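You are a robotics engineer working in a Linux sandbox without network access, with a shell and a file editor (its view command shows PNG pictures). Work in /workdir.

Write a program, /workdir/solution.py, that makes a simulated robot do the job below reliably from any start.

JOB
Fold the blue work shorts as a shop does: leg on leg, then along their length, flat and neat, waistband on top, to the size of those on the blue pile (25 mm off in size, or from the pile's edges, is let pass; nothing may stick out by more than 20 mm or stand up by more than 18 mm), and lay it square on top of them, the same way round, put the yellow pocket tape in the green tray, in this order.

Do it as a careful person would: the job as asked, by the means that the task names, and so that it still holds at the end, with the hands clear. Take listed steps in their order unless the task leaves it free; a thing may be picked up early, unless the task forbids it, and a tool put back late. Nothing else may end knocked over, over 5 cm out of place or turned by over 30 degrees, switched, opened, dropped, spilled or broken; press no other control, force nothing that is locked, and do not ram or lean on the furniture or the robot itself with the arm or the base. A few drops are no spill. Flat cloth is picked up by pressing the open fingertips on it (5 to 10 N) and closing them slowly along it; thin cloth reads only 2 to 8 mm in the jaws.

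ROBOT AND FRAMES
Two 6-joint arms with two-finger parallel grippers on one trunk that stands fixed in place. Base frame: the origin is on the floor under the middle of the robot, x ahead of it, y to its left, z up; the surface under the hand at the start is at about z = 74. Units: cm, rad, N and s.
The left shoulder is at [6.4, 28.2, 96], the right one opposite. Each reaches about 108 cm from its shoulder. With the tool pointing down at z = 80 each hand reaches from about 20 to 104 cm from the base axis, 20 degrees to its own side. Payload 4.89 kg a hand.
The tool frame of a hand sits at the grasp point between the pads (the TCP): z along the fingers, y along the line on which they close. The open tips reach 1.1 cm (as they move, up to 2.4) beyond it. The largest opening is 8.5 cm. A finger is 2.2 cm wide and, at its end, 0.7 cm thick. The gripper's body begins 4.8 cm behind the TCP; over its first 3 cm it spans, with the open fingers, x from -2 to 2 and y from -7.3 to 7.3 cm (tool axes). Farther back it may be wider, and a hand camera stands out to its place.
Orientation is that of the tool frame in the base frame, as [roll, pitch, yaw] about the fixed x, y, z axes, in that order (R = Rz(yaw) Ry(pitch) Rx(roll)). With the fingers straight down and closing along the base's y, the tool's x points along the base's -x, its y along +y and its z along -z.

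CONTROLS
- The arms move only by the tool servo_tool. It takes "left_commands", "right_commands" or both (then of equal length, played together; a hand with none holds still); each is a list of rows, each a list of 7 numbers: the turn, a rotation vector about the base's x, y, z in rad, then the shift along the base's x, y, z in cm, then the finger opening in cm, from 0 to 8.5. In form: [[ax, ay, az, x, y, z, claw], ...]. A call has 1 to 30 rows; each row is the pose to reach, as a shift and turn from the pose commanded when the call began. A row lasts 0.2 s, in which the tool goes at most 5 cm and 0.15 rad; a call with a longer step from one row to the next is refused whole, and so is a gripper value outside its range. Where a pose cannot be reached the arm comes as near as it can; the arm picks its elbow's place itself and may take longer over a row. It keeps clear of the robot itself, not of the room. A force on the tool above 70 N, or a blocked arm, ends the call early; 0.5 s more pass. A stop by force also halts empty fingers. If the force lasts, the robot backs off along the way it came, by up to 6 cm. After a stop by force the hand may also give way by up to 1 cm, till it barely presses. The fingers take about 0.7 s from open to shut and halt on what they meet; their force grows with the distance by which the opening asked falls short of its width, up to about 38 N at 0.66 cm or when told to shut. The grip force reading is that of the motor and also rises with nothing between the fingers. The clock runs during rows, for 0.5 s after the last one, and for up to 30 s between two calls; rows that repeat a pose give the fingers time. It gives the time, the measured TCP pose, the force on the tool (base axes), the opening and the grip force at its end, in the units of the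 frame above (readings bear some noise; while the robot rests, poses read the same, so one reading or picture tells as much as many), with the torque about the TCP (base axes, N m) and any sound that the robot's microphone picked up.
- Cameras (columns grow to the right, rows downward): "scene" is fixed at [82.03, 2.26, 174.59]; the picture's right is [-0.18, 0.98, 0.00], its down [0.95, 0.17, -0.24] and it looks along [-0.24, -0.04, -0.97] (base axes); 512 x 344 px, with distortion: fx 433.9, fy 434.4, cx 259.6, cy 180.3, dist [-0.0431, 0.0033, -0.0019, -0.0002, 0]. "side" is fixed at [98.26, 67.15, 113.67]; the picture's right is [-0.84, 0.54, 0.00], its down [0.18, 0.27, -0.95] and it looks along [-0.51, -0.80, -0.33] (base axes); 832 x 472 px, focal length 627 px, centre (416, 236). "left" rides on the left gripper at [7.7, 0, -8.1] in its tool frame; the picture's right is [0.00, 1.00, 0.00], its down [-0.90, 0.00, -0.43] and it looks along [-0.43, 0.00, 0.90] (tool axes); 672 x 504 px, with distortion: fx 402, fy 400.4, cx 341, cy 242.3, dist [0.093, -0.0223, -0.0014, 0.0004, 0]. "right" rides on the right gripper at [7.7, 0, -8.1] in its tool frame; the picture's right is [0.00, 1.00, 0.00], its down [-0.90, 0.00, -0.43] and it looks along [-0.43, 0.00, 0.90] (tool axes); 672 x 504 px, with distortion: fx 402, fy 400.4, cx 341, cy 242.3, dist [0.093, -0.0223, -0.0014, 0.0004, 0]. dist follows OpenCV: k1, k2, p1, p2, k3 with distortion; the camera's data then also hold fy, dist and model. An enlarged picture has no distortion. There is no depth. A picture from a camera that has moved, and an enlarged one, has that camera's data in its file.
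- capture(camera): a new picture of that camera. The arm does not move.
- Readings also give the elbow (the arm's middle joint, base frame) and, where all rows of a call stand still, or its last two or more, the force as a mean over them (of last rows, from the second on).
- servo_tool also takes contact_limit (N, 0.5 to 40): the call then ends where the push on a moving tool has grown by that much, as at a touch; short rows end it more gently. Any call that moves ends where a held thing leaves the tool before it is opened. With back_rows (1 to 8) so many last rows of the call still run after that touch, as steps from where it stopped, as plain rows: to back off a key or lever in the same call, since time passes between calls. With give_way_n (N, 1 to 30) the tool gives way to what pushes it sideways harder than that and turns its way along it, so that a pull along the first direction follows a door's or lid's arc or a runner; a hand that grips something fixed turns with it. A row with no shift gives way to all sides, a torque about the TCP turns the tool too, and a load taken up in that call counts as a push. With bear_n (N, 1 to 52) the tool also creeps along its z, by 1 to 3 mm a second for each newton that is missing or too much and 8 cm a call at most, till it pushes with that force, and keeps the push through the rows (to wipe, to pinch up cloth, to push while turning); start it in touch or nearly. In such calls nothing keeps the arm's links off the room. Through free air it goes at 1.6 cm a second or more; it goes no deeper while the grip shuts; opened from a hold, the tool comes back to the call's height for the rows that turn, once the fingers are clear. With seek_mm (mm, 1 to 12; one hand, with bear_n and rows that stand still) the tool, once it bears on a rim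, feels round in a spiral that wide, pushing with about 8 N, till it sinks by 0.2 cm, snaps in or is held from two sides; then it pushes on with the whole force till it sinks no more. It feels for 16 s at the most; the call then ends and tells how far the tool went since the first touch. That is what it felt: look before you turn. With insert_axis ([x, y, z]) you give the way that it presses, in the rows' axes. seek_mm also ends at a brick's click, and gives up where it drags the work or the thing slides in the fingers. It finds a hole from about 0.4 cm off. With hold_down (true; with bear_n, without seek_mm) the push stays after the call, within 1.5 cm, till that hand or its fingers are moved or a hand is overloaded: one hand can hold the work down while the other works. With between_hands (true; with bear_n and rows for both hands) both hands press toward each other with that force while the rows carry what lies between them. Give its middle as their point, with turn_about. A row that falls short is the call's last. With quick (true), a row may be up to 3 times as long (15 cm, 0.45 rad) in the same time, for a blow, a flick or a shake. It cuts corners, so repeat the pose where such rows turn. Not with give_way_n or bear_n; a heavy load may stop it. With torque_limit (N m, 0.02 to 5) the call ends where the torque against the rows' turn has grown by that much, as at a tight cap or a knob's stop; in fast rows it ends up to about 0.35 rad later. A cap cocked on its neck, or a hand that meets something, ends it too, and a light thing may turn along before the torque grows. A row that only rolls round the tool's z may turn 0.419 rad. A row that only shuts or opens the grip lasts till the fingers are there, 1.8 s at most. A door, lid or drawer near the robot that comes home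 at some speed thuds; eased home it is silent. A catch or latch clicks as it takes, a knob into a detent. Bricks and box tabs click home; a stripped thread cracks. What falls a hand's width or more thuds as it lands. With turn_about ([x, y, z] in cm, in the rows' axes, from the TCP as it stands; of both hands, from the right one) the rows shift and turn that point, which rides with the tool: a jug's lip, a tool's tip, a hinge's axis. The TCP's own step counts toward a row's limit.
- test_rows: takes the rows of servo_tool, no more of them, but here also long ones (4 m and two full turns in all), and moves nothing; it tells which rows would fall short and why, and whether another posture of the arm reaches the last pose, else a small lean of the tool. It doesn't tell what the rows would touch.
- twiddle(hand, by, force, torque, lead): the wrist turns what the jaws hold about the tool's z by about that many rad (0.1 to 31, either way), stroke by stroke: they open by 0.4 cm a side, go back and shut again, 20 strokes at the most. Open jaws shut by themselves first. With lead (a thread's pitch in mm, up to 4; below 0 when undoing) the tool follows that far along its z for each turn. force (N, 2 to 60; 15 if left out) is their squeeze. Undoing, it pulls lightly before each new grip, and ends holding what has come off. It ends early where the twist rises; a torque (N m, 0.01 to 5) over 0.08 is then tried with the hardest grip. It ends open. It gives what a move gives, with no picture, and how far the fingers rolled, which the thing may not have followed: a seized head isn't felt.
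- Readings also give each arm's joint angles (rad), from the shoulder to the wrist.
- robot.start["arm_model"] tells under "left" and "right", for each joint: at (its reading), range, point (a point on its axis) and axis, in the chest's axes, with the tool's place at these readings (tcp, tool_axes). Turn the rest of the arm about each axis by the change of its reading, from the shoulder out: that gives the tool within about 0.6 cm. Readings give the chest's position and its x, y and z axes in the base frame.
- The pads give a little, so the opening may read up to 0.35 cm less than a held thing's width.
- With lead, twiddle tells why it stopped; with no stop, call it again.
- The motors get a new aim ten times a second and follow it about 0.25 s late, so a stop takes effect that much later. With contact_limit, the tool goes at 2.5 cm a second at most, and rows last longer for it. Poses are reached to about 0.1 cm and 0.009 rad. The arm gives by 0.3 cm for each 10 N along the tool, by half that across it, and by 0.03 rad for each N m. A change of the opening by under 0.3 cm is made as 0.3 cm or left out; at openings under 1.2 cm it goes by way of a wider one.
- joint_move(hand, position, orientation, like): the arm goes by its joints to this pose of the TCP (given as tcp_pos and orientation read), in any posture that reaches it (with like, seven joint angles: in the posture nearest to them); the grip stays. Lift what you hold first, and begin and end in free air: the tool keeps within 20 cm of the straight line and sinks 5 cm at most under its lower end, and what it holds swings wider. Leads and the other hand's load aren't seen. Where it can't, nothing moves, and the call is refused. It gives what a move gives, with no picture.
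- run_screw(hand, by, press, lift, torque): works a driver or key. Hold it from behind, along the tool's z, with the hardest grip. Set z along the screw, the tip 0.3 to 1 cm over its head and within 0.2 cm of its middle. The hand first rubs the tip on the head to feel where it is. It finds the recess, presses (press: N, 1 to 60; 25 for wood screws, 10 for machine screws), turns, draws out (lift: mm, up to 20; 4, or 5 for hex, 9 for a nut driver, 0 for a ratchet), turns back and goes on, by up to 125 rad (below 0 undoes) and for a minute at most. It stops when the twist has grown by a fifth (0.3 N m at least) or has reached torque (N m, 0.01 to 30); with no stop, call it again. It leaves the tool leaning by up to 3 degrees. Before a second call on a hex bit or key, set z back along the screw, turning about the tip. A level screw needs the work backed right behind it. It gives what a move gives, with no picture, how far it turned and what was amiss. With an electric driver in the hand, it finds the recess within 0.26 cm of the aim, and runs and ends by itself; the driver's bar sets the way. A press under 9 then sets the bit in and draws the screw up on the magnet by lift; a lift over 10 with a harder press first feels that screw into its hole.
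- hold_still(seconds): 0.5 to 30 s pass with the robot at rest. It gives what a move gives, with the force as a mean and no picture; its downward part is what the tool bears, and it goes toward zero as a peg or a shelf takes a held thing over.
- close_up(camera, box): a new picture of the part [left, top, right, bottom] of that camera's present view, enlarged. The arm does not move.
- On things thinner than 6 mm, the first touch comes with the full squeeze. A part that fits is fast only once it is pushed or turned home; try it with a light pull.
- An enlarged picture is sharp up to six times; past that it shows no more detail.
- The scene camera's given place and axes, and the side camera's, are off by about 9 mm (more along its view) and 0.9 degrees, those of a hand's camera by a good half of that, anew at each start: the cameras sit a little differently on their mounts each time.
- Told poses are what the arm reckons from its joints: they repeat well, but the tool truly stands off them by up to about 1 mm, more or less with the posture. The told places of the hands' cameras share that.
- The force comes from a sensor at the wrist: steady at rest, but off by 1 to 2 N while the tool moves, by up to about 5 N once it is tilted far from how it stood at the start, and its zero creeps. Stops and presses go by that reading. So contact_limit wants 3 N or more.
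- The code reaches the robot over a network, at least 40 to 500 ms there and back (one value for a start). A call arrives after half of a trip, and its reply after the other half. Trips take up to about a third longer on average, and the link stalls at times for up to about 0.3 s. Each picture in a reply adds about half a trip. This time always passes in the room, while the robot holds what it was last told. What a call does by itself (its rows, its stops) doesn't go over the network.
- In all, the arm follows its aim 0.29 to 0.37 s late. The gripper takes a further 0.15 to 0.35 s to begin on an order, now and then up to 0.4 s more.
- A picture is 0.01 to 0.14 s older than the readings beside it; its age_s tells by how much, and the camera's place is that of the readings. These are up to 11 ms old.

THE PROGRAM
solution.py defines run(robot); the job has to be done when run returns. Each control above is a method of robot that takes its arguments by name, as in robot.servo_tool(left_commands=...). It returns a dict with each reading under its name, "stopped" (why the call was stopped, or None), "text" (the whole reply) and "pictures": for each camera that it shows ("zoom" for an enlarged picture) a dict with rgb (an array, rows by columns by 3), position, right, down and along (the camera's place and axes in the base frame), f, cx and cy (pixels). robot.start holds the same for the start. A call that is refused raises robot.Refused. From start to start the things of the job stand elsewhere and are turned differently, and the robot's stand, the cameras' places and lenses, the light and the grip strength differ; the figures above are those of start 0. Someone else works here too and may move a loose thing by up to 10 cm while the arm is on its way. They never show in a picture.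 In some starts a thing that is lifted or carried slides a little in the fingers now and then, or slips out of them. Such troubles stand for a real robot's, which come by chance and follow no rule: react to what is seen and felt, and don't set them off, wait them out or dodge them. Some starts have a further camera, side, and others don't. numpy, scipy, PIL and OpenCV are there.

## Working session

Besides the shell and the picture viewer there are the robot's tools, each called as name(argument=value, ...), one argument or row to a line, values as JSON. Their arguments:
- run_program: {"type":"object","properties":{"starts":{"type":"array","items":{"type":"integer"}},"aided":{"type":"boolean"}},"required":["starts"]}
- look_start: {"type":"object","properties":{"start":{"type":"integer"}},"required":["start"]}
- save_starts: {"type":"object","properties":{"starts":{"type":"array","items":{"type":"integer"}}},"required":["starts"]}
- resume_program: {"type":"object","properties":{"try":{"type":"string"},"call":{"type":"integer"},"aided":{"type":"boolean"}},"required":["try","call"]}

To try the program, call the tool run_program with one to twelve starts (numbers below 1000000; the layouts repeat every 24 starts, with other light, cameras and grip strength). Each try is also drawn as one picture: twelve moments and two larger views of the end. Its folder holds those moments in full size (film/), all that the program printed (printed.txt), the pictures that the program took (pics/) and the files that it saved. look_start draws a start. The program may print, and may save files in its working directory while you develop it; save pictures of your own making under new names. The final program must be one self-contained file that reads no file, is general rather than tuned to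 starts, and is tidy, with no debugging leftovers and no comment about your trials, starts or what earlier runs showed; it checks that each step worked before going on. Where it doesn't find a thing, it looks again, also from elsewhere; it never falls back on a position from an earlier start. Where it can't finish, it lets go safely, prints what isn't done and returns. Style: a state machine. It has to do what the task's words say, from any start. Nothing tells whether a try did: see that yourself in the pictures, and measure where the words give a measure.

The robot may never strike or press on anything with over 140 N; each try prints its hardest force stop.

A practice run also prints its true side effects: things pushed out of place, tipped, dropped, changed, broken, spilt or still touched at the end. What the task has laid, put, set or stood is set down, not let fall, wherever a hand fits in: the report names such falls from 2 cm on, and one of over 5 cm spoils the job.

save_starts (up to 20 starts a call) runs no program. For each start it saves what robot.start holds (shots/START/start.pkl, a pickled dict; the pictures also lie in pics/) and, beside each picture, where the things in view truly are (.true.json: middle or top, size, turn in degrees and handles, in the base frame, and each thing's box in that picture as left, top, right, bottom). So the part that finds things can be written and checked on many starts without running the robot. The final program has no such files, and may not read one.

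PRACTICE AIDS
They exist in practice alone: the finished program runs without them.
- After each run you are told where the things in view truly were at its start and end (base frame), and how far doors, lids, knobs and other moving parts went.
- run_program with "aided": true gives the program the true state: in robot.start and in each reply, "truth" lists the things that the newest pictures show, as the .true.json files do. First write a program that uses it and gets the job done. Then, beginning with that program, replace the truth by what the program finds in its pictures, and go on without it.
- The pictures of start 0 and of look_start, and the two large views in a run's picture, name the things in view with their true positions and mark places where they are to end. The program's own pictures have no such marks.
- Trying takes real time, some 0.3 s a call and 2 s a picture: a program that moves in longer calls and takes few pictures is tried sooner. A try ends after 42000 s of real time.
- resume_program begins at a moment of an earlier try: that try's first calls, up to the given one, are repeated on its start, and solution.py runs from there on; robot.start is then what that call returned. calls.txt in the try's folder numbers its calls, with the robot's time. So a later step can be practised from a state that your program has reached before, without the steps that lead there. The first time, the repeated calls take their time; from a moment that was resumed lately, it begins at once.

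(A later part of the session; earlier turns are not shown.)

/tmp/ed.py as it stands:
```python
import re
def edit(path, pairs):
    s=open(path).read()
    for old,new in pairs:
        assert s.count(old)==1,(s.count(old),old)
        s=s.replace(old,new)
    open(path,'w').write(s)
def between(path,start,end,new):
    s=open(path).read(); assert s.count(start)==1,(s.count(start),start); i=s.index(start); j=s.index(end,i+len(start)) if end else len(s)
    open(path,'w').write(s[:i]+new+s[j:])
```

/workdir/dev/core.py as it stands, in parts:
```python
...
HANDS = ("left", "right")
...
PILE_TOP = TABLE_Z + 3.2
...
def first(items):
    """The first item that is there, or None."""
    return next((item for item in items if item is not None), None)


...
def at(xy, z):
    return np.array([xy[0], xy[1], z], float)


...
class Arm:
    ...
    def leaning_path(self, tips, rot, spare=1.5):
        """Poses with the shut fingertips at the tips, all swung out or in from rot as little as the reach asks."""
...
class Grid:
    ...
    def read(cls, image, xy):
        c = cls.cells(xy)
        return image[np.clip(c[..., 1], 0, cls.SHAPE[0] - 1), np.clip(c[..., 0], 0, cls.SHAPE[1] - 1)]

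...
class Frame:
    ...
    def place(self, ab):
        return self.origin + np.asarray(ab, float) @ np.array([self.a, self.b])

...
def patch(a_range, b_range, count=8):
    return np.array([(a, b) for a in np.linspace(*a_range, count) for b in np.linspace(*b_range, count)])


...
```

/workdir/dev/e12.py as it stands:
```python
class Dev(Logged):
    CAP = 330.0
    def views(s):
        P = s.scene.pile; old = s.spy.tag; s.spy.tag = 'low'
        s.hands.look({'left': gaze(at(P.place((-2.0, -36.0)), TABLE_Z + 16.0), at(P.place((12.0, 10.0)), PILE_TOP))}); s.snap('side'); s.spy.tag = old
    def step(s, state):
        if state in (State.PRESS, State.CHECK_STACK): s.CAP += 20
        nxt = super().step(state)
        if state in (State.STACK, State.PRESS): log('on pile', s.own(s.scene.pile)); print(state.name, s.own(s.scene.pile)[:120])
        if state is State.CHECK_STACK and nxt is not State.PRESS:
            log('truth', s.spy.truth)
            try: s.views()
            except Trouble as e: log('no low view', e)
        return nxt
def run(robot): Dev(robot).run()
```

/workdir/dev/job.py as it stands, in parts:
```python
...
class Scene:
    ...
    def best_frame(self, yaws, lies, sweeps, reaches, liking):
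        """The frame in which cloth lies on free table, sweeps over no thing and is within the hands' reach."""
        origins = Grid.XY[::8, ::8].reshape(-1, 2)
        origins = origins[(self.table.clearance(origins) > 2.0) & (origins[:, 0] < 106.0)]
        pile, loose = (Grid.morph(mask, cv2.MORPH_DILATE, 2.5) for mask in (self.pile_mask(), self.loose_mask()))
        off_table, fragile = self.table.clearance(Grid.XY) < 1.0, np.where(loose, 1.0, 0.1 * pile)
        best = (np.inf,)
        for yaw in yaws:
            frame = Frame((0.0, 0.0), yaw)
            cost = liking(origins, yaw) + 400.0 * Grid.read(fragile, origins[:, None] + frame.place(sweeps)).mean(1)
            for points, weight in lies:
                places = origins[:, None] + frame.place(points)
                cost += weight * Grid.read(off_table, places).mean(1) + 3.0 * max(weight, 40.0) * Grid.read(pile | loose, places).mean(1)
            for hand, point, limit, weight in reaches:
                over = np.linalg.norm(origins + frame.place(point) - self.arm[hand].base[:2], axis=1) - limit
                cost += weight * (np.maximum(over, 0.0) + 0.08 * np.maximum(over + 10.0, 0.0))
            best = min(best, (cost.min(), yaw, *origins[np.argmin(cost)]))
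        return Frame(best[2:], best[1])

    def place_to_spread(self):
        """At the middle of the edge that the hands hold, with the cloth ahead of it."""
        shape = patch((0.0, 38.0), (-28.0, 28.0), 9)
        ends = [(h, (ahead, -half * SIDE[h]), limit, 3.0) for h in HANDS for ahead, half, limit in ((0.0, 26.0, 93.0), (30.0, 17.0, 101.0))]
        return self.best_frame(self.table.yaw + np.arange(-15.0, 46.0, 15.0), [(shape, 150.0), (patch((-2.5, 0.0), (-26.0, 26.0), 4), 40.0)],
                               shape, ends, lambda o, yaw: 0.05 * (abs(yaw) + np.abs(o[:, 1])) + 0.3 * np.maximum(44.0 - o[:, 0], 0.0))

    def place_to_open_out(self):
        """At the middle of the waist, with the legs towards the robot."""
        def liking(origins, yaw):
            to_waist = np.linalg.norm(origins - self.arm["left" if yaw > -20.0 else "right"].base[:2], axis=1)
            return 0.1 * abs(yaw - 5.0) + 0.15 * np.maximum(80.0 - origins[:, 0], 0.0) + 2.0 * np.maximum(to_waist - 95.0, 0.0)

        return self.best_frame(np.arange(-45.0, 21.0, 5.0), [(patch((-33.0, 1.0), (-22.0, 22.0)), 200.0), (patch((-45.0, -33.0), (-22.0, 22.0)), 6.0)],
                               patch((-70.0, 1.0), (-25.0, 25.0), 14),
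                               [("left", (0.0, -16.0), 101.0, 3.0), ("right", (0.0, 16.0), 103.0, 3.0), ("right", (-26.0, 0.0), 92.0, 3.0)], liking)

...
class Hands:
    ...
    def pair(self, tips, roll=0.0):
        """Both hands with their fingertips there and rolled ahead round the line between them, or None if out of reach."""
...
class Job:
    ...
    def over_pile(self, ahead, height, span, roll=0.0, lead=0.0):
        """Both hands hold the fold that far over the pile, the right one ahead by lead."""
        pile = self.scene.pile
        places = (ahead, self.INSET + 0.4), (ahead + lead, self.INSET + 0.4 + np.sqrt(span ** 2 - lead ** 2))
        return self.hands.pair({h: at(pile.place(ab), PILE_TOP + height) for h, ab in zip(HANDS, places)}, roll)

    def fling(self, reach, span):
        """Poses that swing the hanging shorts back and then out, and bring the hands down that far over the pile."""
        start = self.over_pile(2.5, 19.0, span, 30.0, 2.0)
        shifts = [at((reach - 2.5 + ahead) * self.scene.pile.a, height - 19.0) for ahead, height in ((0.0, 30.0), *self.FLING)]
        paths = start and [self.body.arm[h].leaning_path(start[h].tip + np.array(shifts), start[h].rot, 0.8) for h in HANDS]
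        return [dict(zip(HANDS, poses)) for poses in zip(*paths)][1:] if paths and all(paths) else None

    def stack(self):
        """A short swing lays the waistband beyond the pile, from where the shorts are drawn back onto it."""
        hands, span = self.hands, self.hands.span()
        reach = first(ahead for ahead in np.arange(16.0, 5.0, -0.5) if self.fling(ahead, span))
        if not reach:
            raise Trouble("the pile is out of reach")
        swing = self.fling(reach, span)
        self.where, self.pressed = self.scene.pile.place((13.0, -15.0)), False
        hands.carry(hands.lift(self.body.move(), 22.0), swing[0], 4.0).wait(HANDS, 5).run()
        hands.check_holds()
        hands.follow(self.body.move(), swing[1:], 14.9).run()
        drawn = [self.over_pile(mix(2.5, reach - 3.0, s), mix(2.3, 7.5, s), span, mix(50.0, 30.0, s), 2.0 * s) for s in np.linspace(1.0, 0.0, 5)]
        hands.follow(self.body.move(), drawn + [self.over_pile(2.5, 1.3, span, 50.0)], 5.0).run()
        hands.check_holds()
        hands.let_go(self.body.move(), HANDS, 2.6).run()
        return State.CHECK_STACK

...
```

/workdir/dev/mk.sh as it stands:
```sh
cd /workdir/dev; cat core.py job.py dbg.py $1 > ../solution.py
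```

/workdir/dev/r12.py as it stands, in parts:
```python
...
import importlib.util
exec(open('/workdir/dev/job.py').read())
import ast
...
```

View /tmp/a.png

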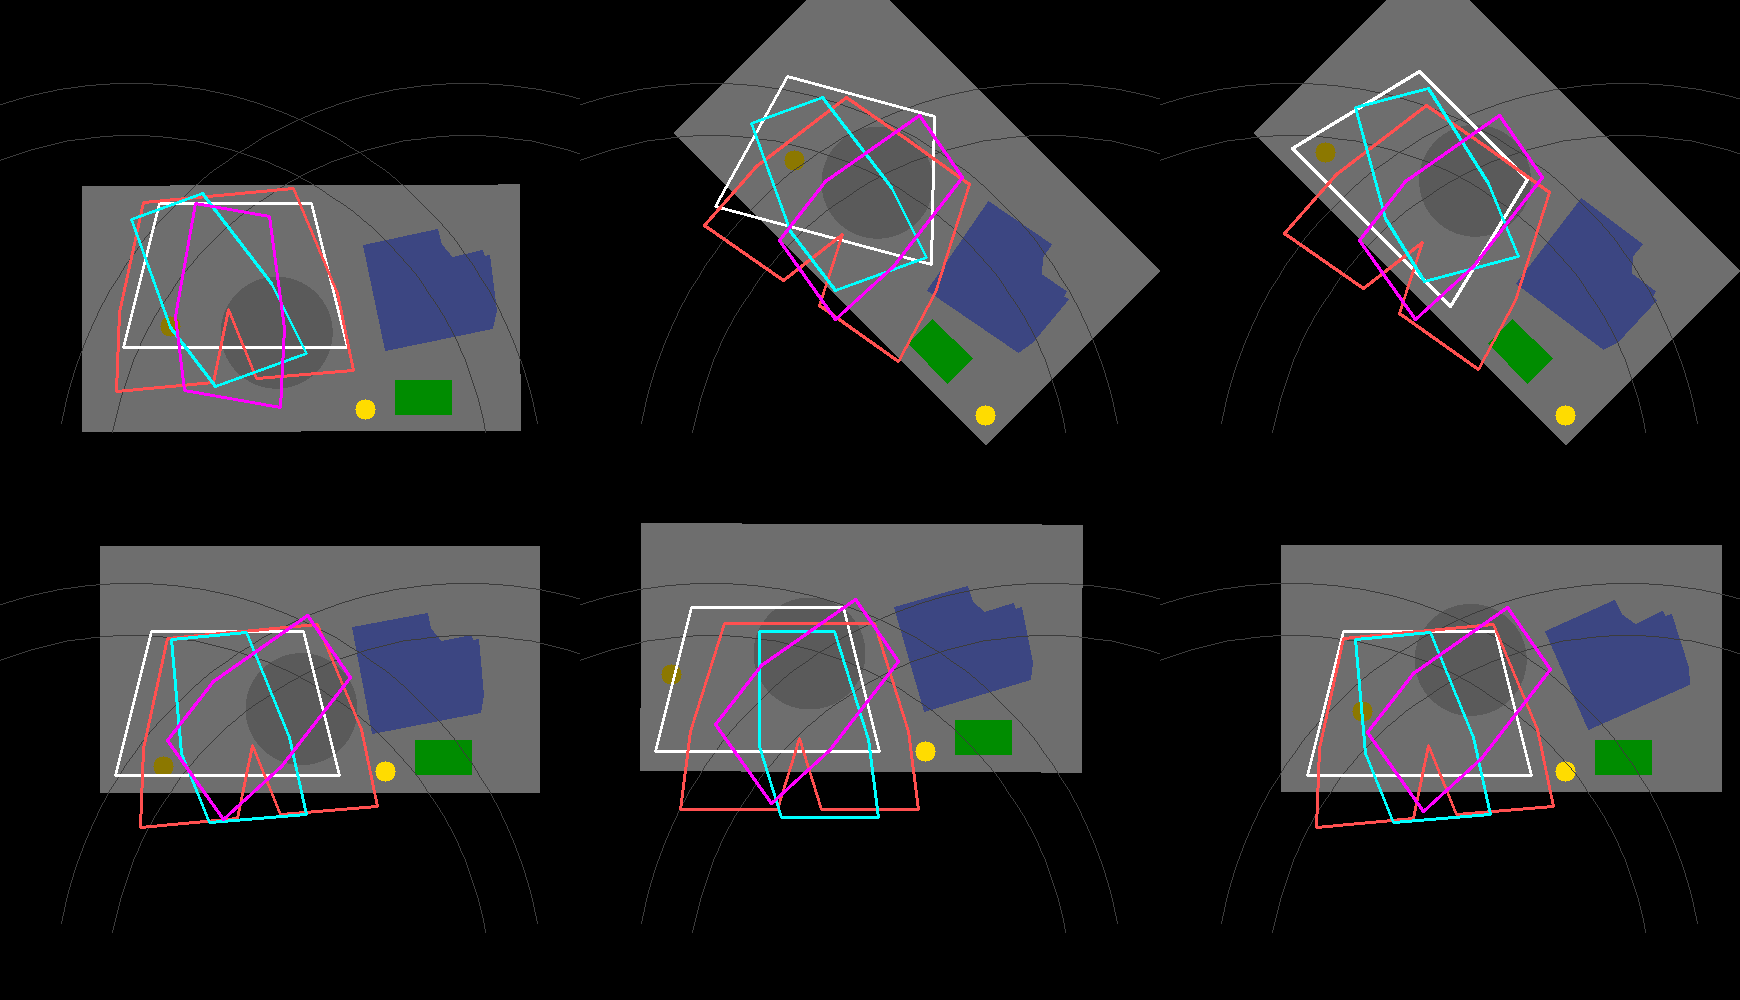

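```bash
cd /workdir/dev; cat > /tmp/e4.py <<'EOF'
exec(open('/tmp/ed.py').read())
C='/workdir/dev/core.py'; J='/workdir/dev/job.py'
edit(J,[
("np.where(loose, 1.0, 0.1 * pile)","np.where(loose, 2.0, 0.1 * pile)"),
("[(shape, 150.0), (patch((-2.5, 0.0), (-26.0, 26.0), 4), 40.0)]","[(shape, 150.0), (patch((-2.5, 0.0), (-26.0, 26.0), 2), 80.0)]"),
('''                               patch((-70.0, 1.0), (-25.0, 25.0), 14),
''','''                               np.vstack([patch((-62.0, -26.0), (-28.0, 28.0), 12), patch((-26.0, 1.0), (-22.0, 22.0))]),
'''),
('''        return self.hands.pair({h: at(pile.place(ab), PILE_TOP + height) for h, ab in zip(HANDS, places)}, roll)
''','''        tips = {h: at(pile.place(ab), PILE_TOP + height) for h, ab in zip(HANDS, places)}
        return first(self.hands.pair(tips, share * roll) for share in (1.0, 0.7, 0.4, 0.0))
'''),
('''        start = self.over_pile(2.5, 19.0, span, 30.0, 2.0)
        shifts = [at((reach - 2.5 + ahead) * self.scene.pile.a, height - 19.0) for ahead, height in ((0.0, 30.0), *self.FLING)]
        paths = start and [self.body.arm[h].leaning_path(start[h].tip + np.array(shifts), start[h].rot, 0.8) for h in HANDS]
        return [dict(zip(HANDS, poses)) for poses in zip(*paths)][1:] if paths and all(paths) else None
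''','''        starts = list(filter(None, (self.over_pile(2.5, 19.0, span, roll, 2.0) for roll in (30.0, 15.0, 0.0))))
        shifts = np.array([at((reach - 2.5 + ahead) * self.scene.pile.a, height - 19.0) for ahead, height in self.FLING])
        paths = [first(self.body.arm[h].leaning_path(start[h].tip + shifts, start[h].rot, 0.8) for start in starts) for h in HANDS]
        return [dict(zip(HANDS, poses)) for poses in zip(*paths)] if all(paths) else None
'''),
('''        reach = first(ahead for ahead in np.arange(16.0, 5.0, -0.5) if self.fling(ahead, span))
''','''        reach = first(ahead for ahead in np.arange(16.0, 5.0, -1.0) if self.fling(ahead, span))
'''),
])
EOF
python3 /tmp/e4.py; sh mk.sh e12.py; cat > all.sh <<'EOF'
cd /workdir/dev; sh mk.sh ${3:-e12.py}
(python3 ideal.py $1 > /tmp/m1.txt 2>&1 &  python3 ideal.py $2 > /tmp/m2.txt 2>&1; wait); cat /tmp/m1.txt /tmp/m2.txt | grep -v '^STACK C\|^PRESS C' | uniq -c | sed 's/^ *1 //; s/SURVEY CALIBRATE PARK_TAPE INSPECT LIFT_HEAP TAKE_TAIL SPREAD INSPECT/../; s/OPEN_OUT INSPECT LEG_ON_LEG CHECK_LEGS FOLD STACK CHECK_STACK PRESS CHECK_STACK STOW_TAPE CHECK_TAPE/OK/' | cut -c1-520
EOF
sh all.sh 6,7,8,9 11,23,1,2
```

```text
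.. OK t 206
## layout 6 reach 16.0 | run43 | run43 | open [79. 24.] 5 | run50 | double [75. 42.] 20 | WARN STACK ['call 68 row 5 right unreachable [ 47. -48.  82.]', 'call 68 row 6 right unreachable [ 46. -49.  84.]'] | WARN CHECK_STACK ['call 69 row 0 right unreachable [ 42. -50.  85.]', 'call 69 row 1 right unreachable [ 38. -51.  87.]', 'call 69 row 2 right unreachable [ 35. -52.  88.]'] | pats 14
     14 SURVEY: not all the things are in view
time cap
Not done: fold the shorts and lay them on the pile
Not done: put the tape in the tray
SURVEY CALIBRATE PARK_TAPE INSPECT LIFT_HEAP TAKE_TAIL INSPECT LIFT_HEAP TAKE_TAIL INSPECT LIFT_HEAP TAKE_TAIL INSPECT LIFT_HEAP TAKE_TAIL INSPECT LIFT_HEAP TAKE_TAIL INSPECT SURVEY SURVEY SURVEY SURVEY SURVEY SURVEY SURVEY SURVEY SURVEY SURVEY SURVEY SURVEY SURVEY SURVEY SURVEY t 340
## layout 7 reach None | WARN CALIBRATE ['call 10 row 2 left unreachable [ 85.  21. 106.]', 'call 10 row 3 left unreachable [ 86.  22. 103.]'] | WARN PARK_TAPE ['call 18 row 15 gap -5.2', 'call 18 row 16 gap -7.0', 'call 18 row 17 gap -5.2']
.. REGRIP SPREAD INSPECT OK t 233
## layout 8 reach 16.0 | WARN CALIBRATE ['call 10 row 2 left unreachable [ 87.  33. 106.]', 'call 10 row 3 left unreachable [ 88.  34. 103.]'] | WARN PARK_TAPE ['call 18 row 17 gap -5.3', 'call 18 row 18 gap -7.0', 'call 18 row 19 gap -5.1'] | spread [73. 22.] -45 | run61 | run58 | open [89. -6.] -45 | run50 | double [101. -10.] -55 | pats 14
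.. OK t 202
## layout 9 reach 16.0 | run61 | run61 | open [97. 18.] 5 | run50 | double [91. 46.] 20 | pats 14
.. REGRIP SPREAD INSPECT OK t 229
## layout 11 reach 16.0 | spread [45.  6.] 0 | run43 | run43 | open [81. 12.] 5 | run50 | double [89. 30.] 5 | WARN STACK ['call 79 row 6 right unreachable [ 50. -54.  83.]', 'call 79 row 6 gap -4.5'] | pats 14
.. REGRIP SPREAD INSPECT OK t 233
## layout 23 reach 16.0 | spread [61. 10.] 0 | run58 | run58 | open [95. 12.] 5 | run50 | double [95. 26.] 5 | pats 14
.. REGRIP SPREAD INSPECT OK t 227
## layout 1 reach 12.0 | spread [61.  6.] -0 | run58 | run58 | open [95. 10.] 0 | run50 | double [99. 28.] 5 | pats 14
.. REGRIP SPREAD INSPECT OK t 230
## layout 2 reach 16.0 | spread [67. 28.] -0 | run61 | run61 | open [97. 22.] 0 | run50 | double [97. 36.] 0 | pats 14
```

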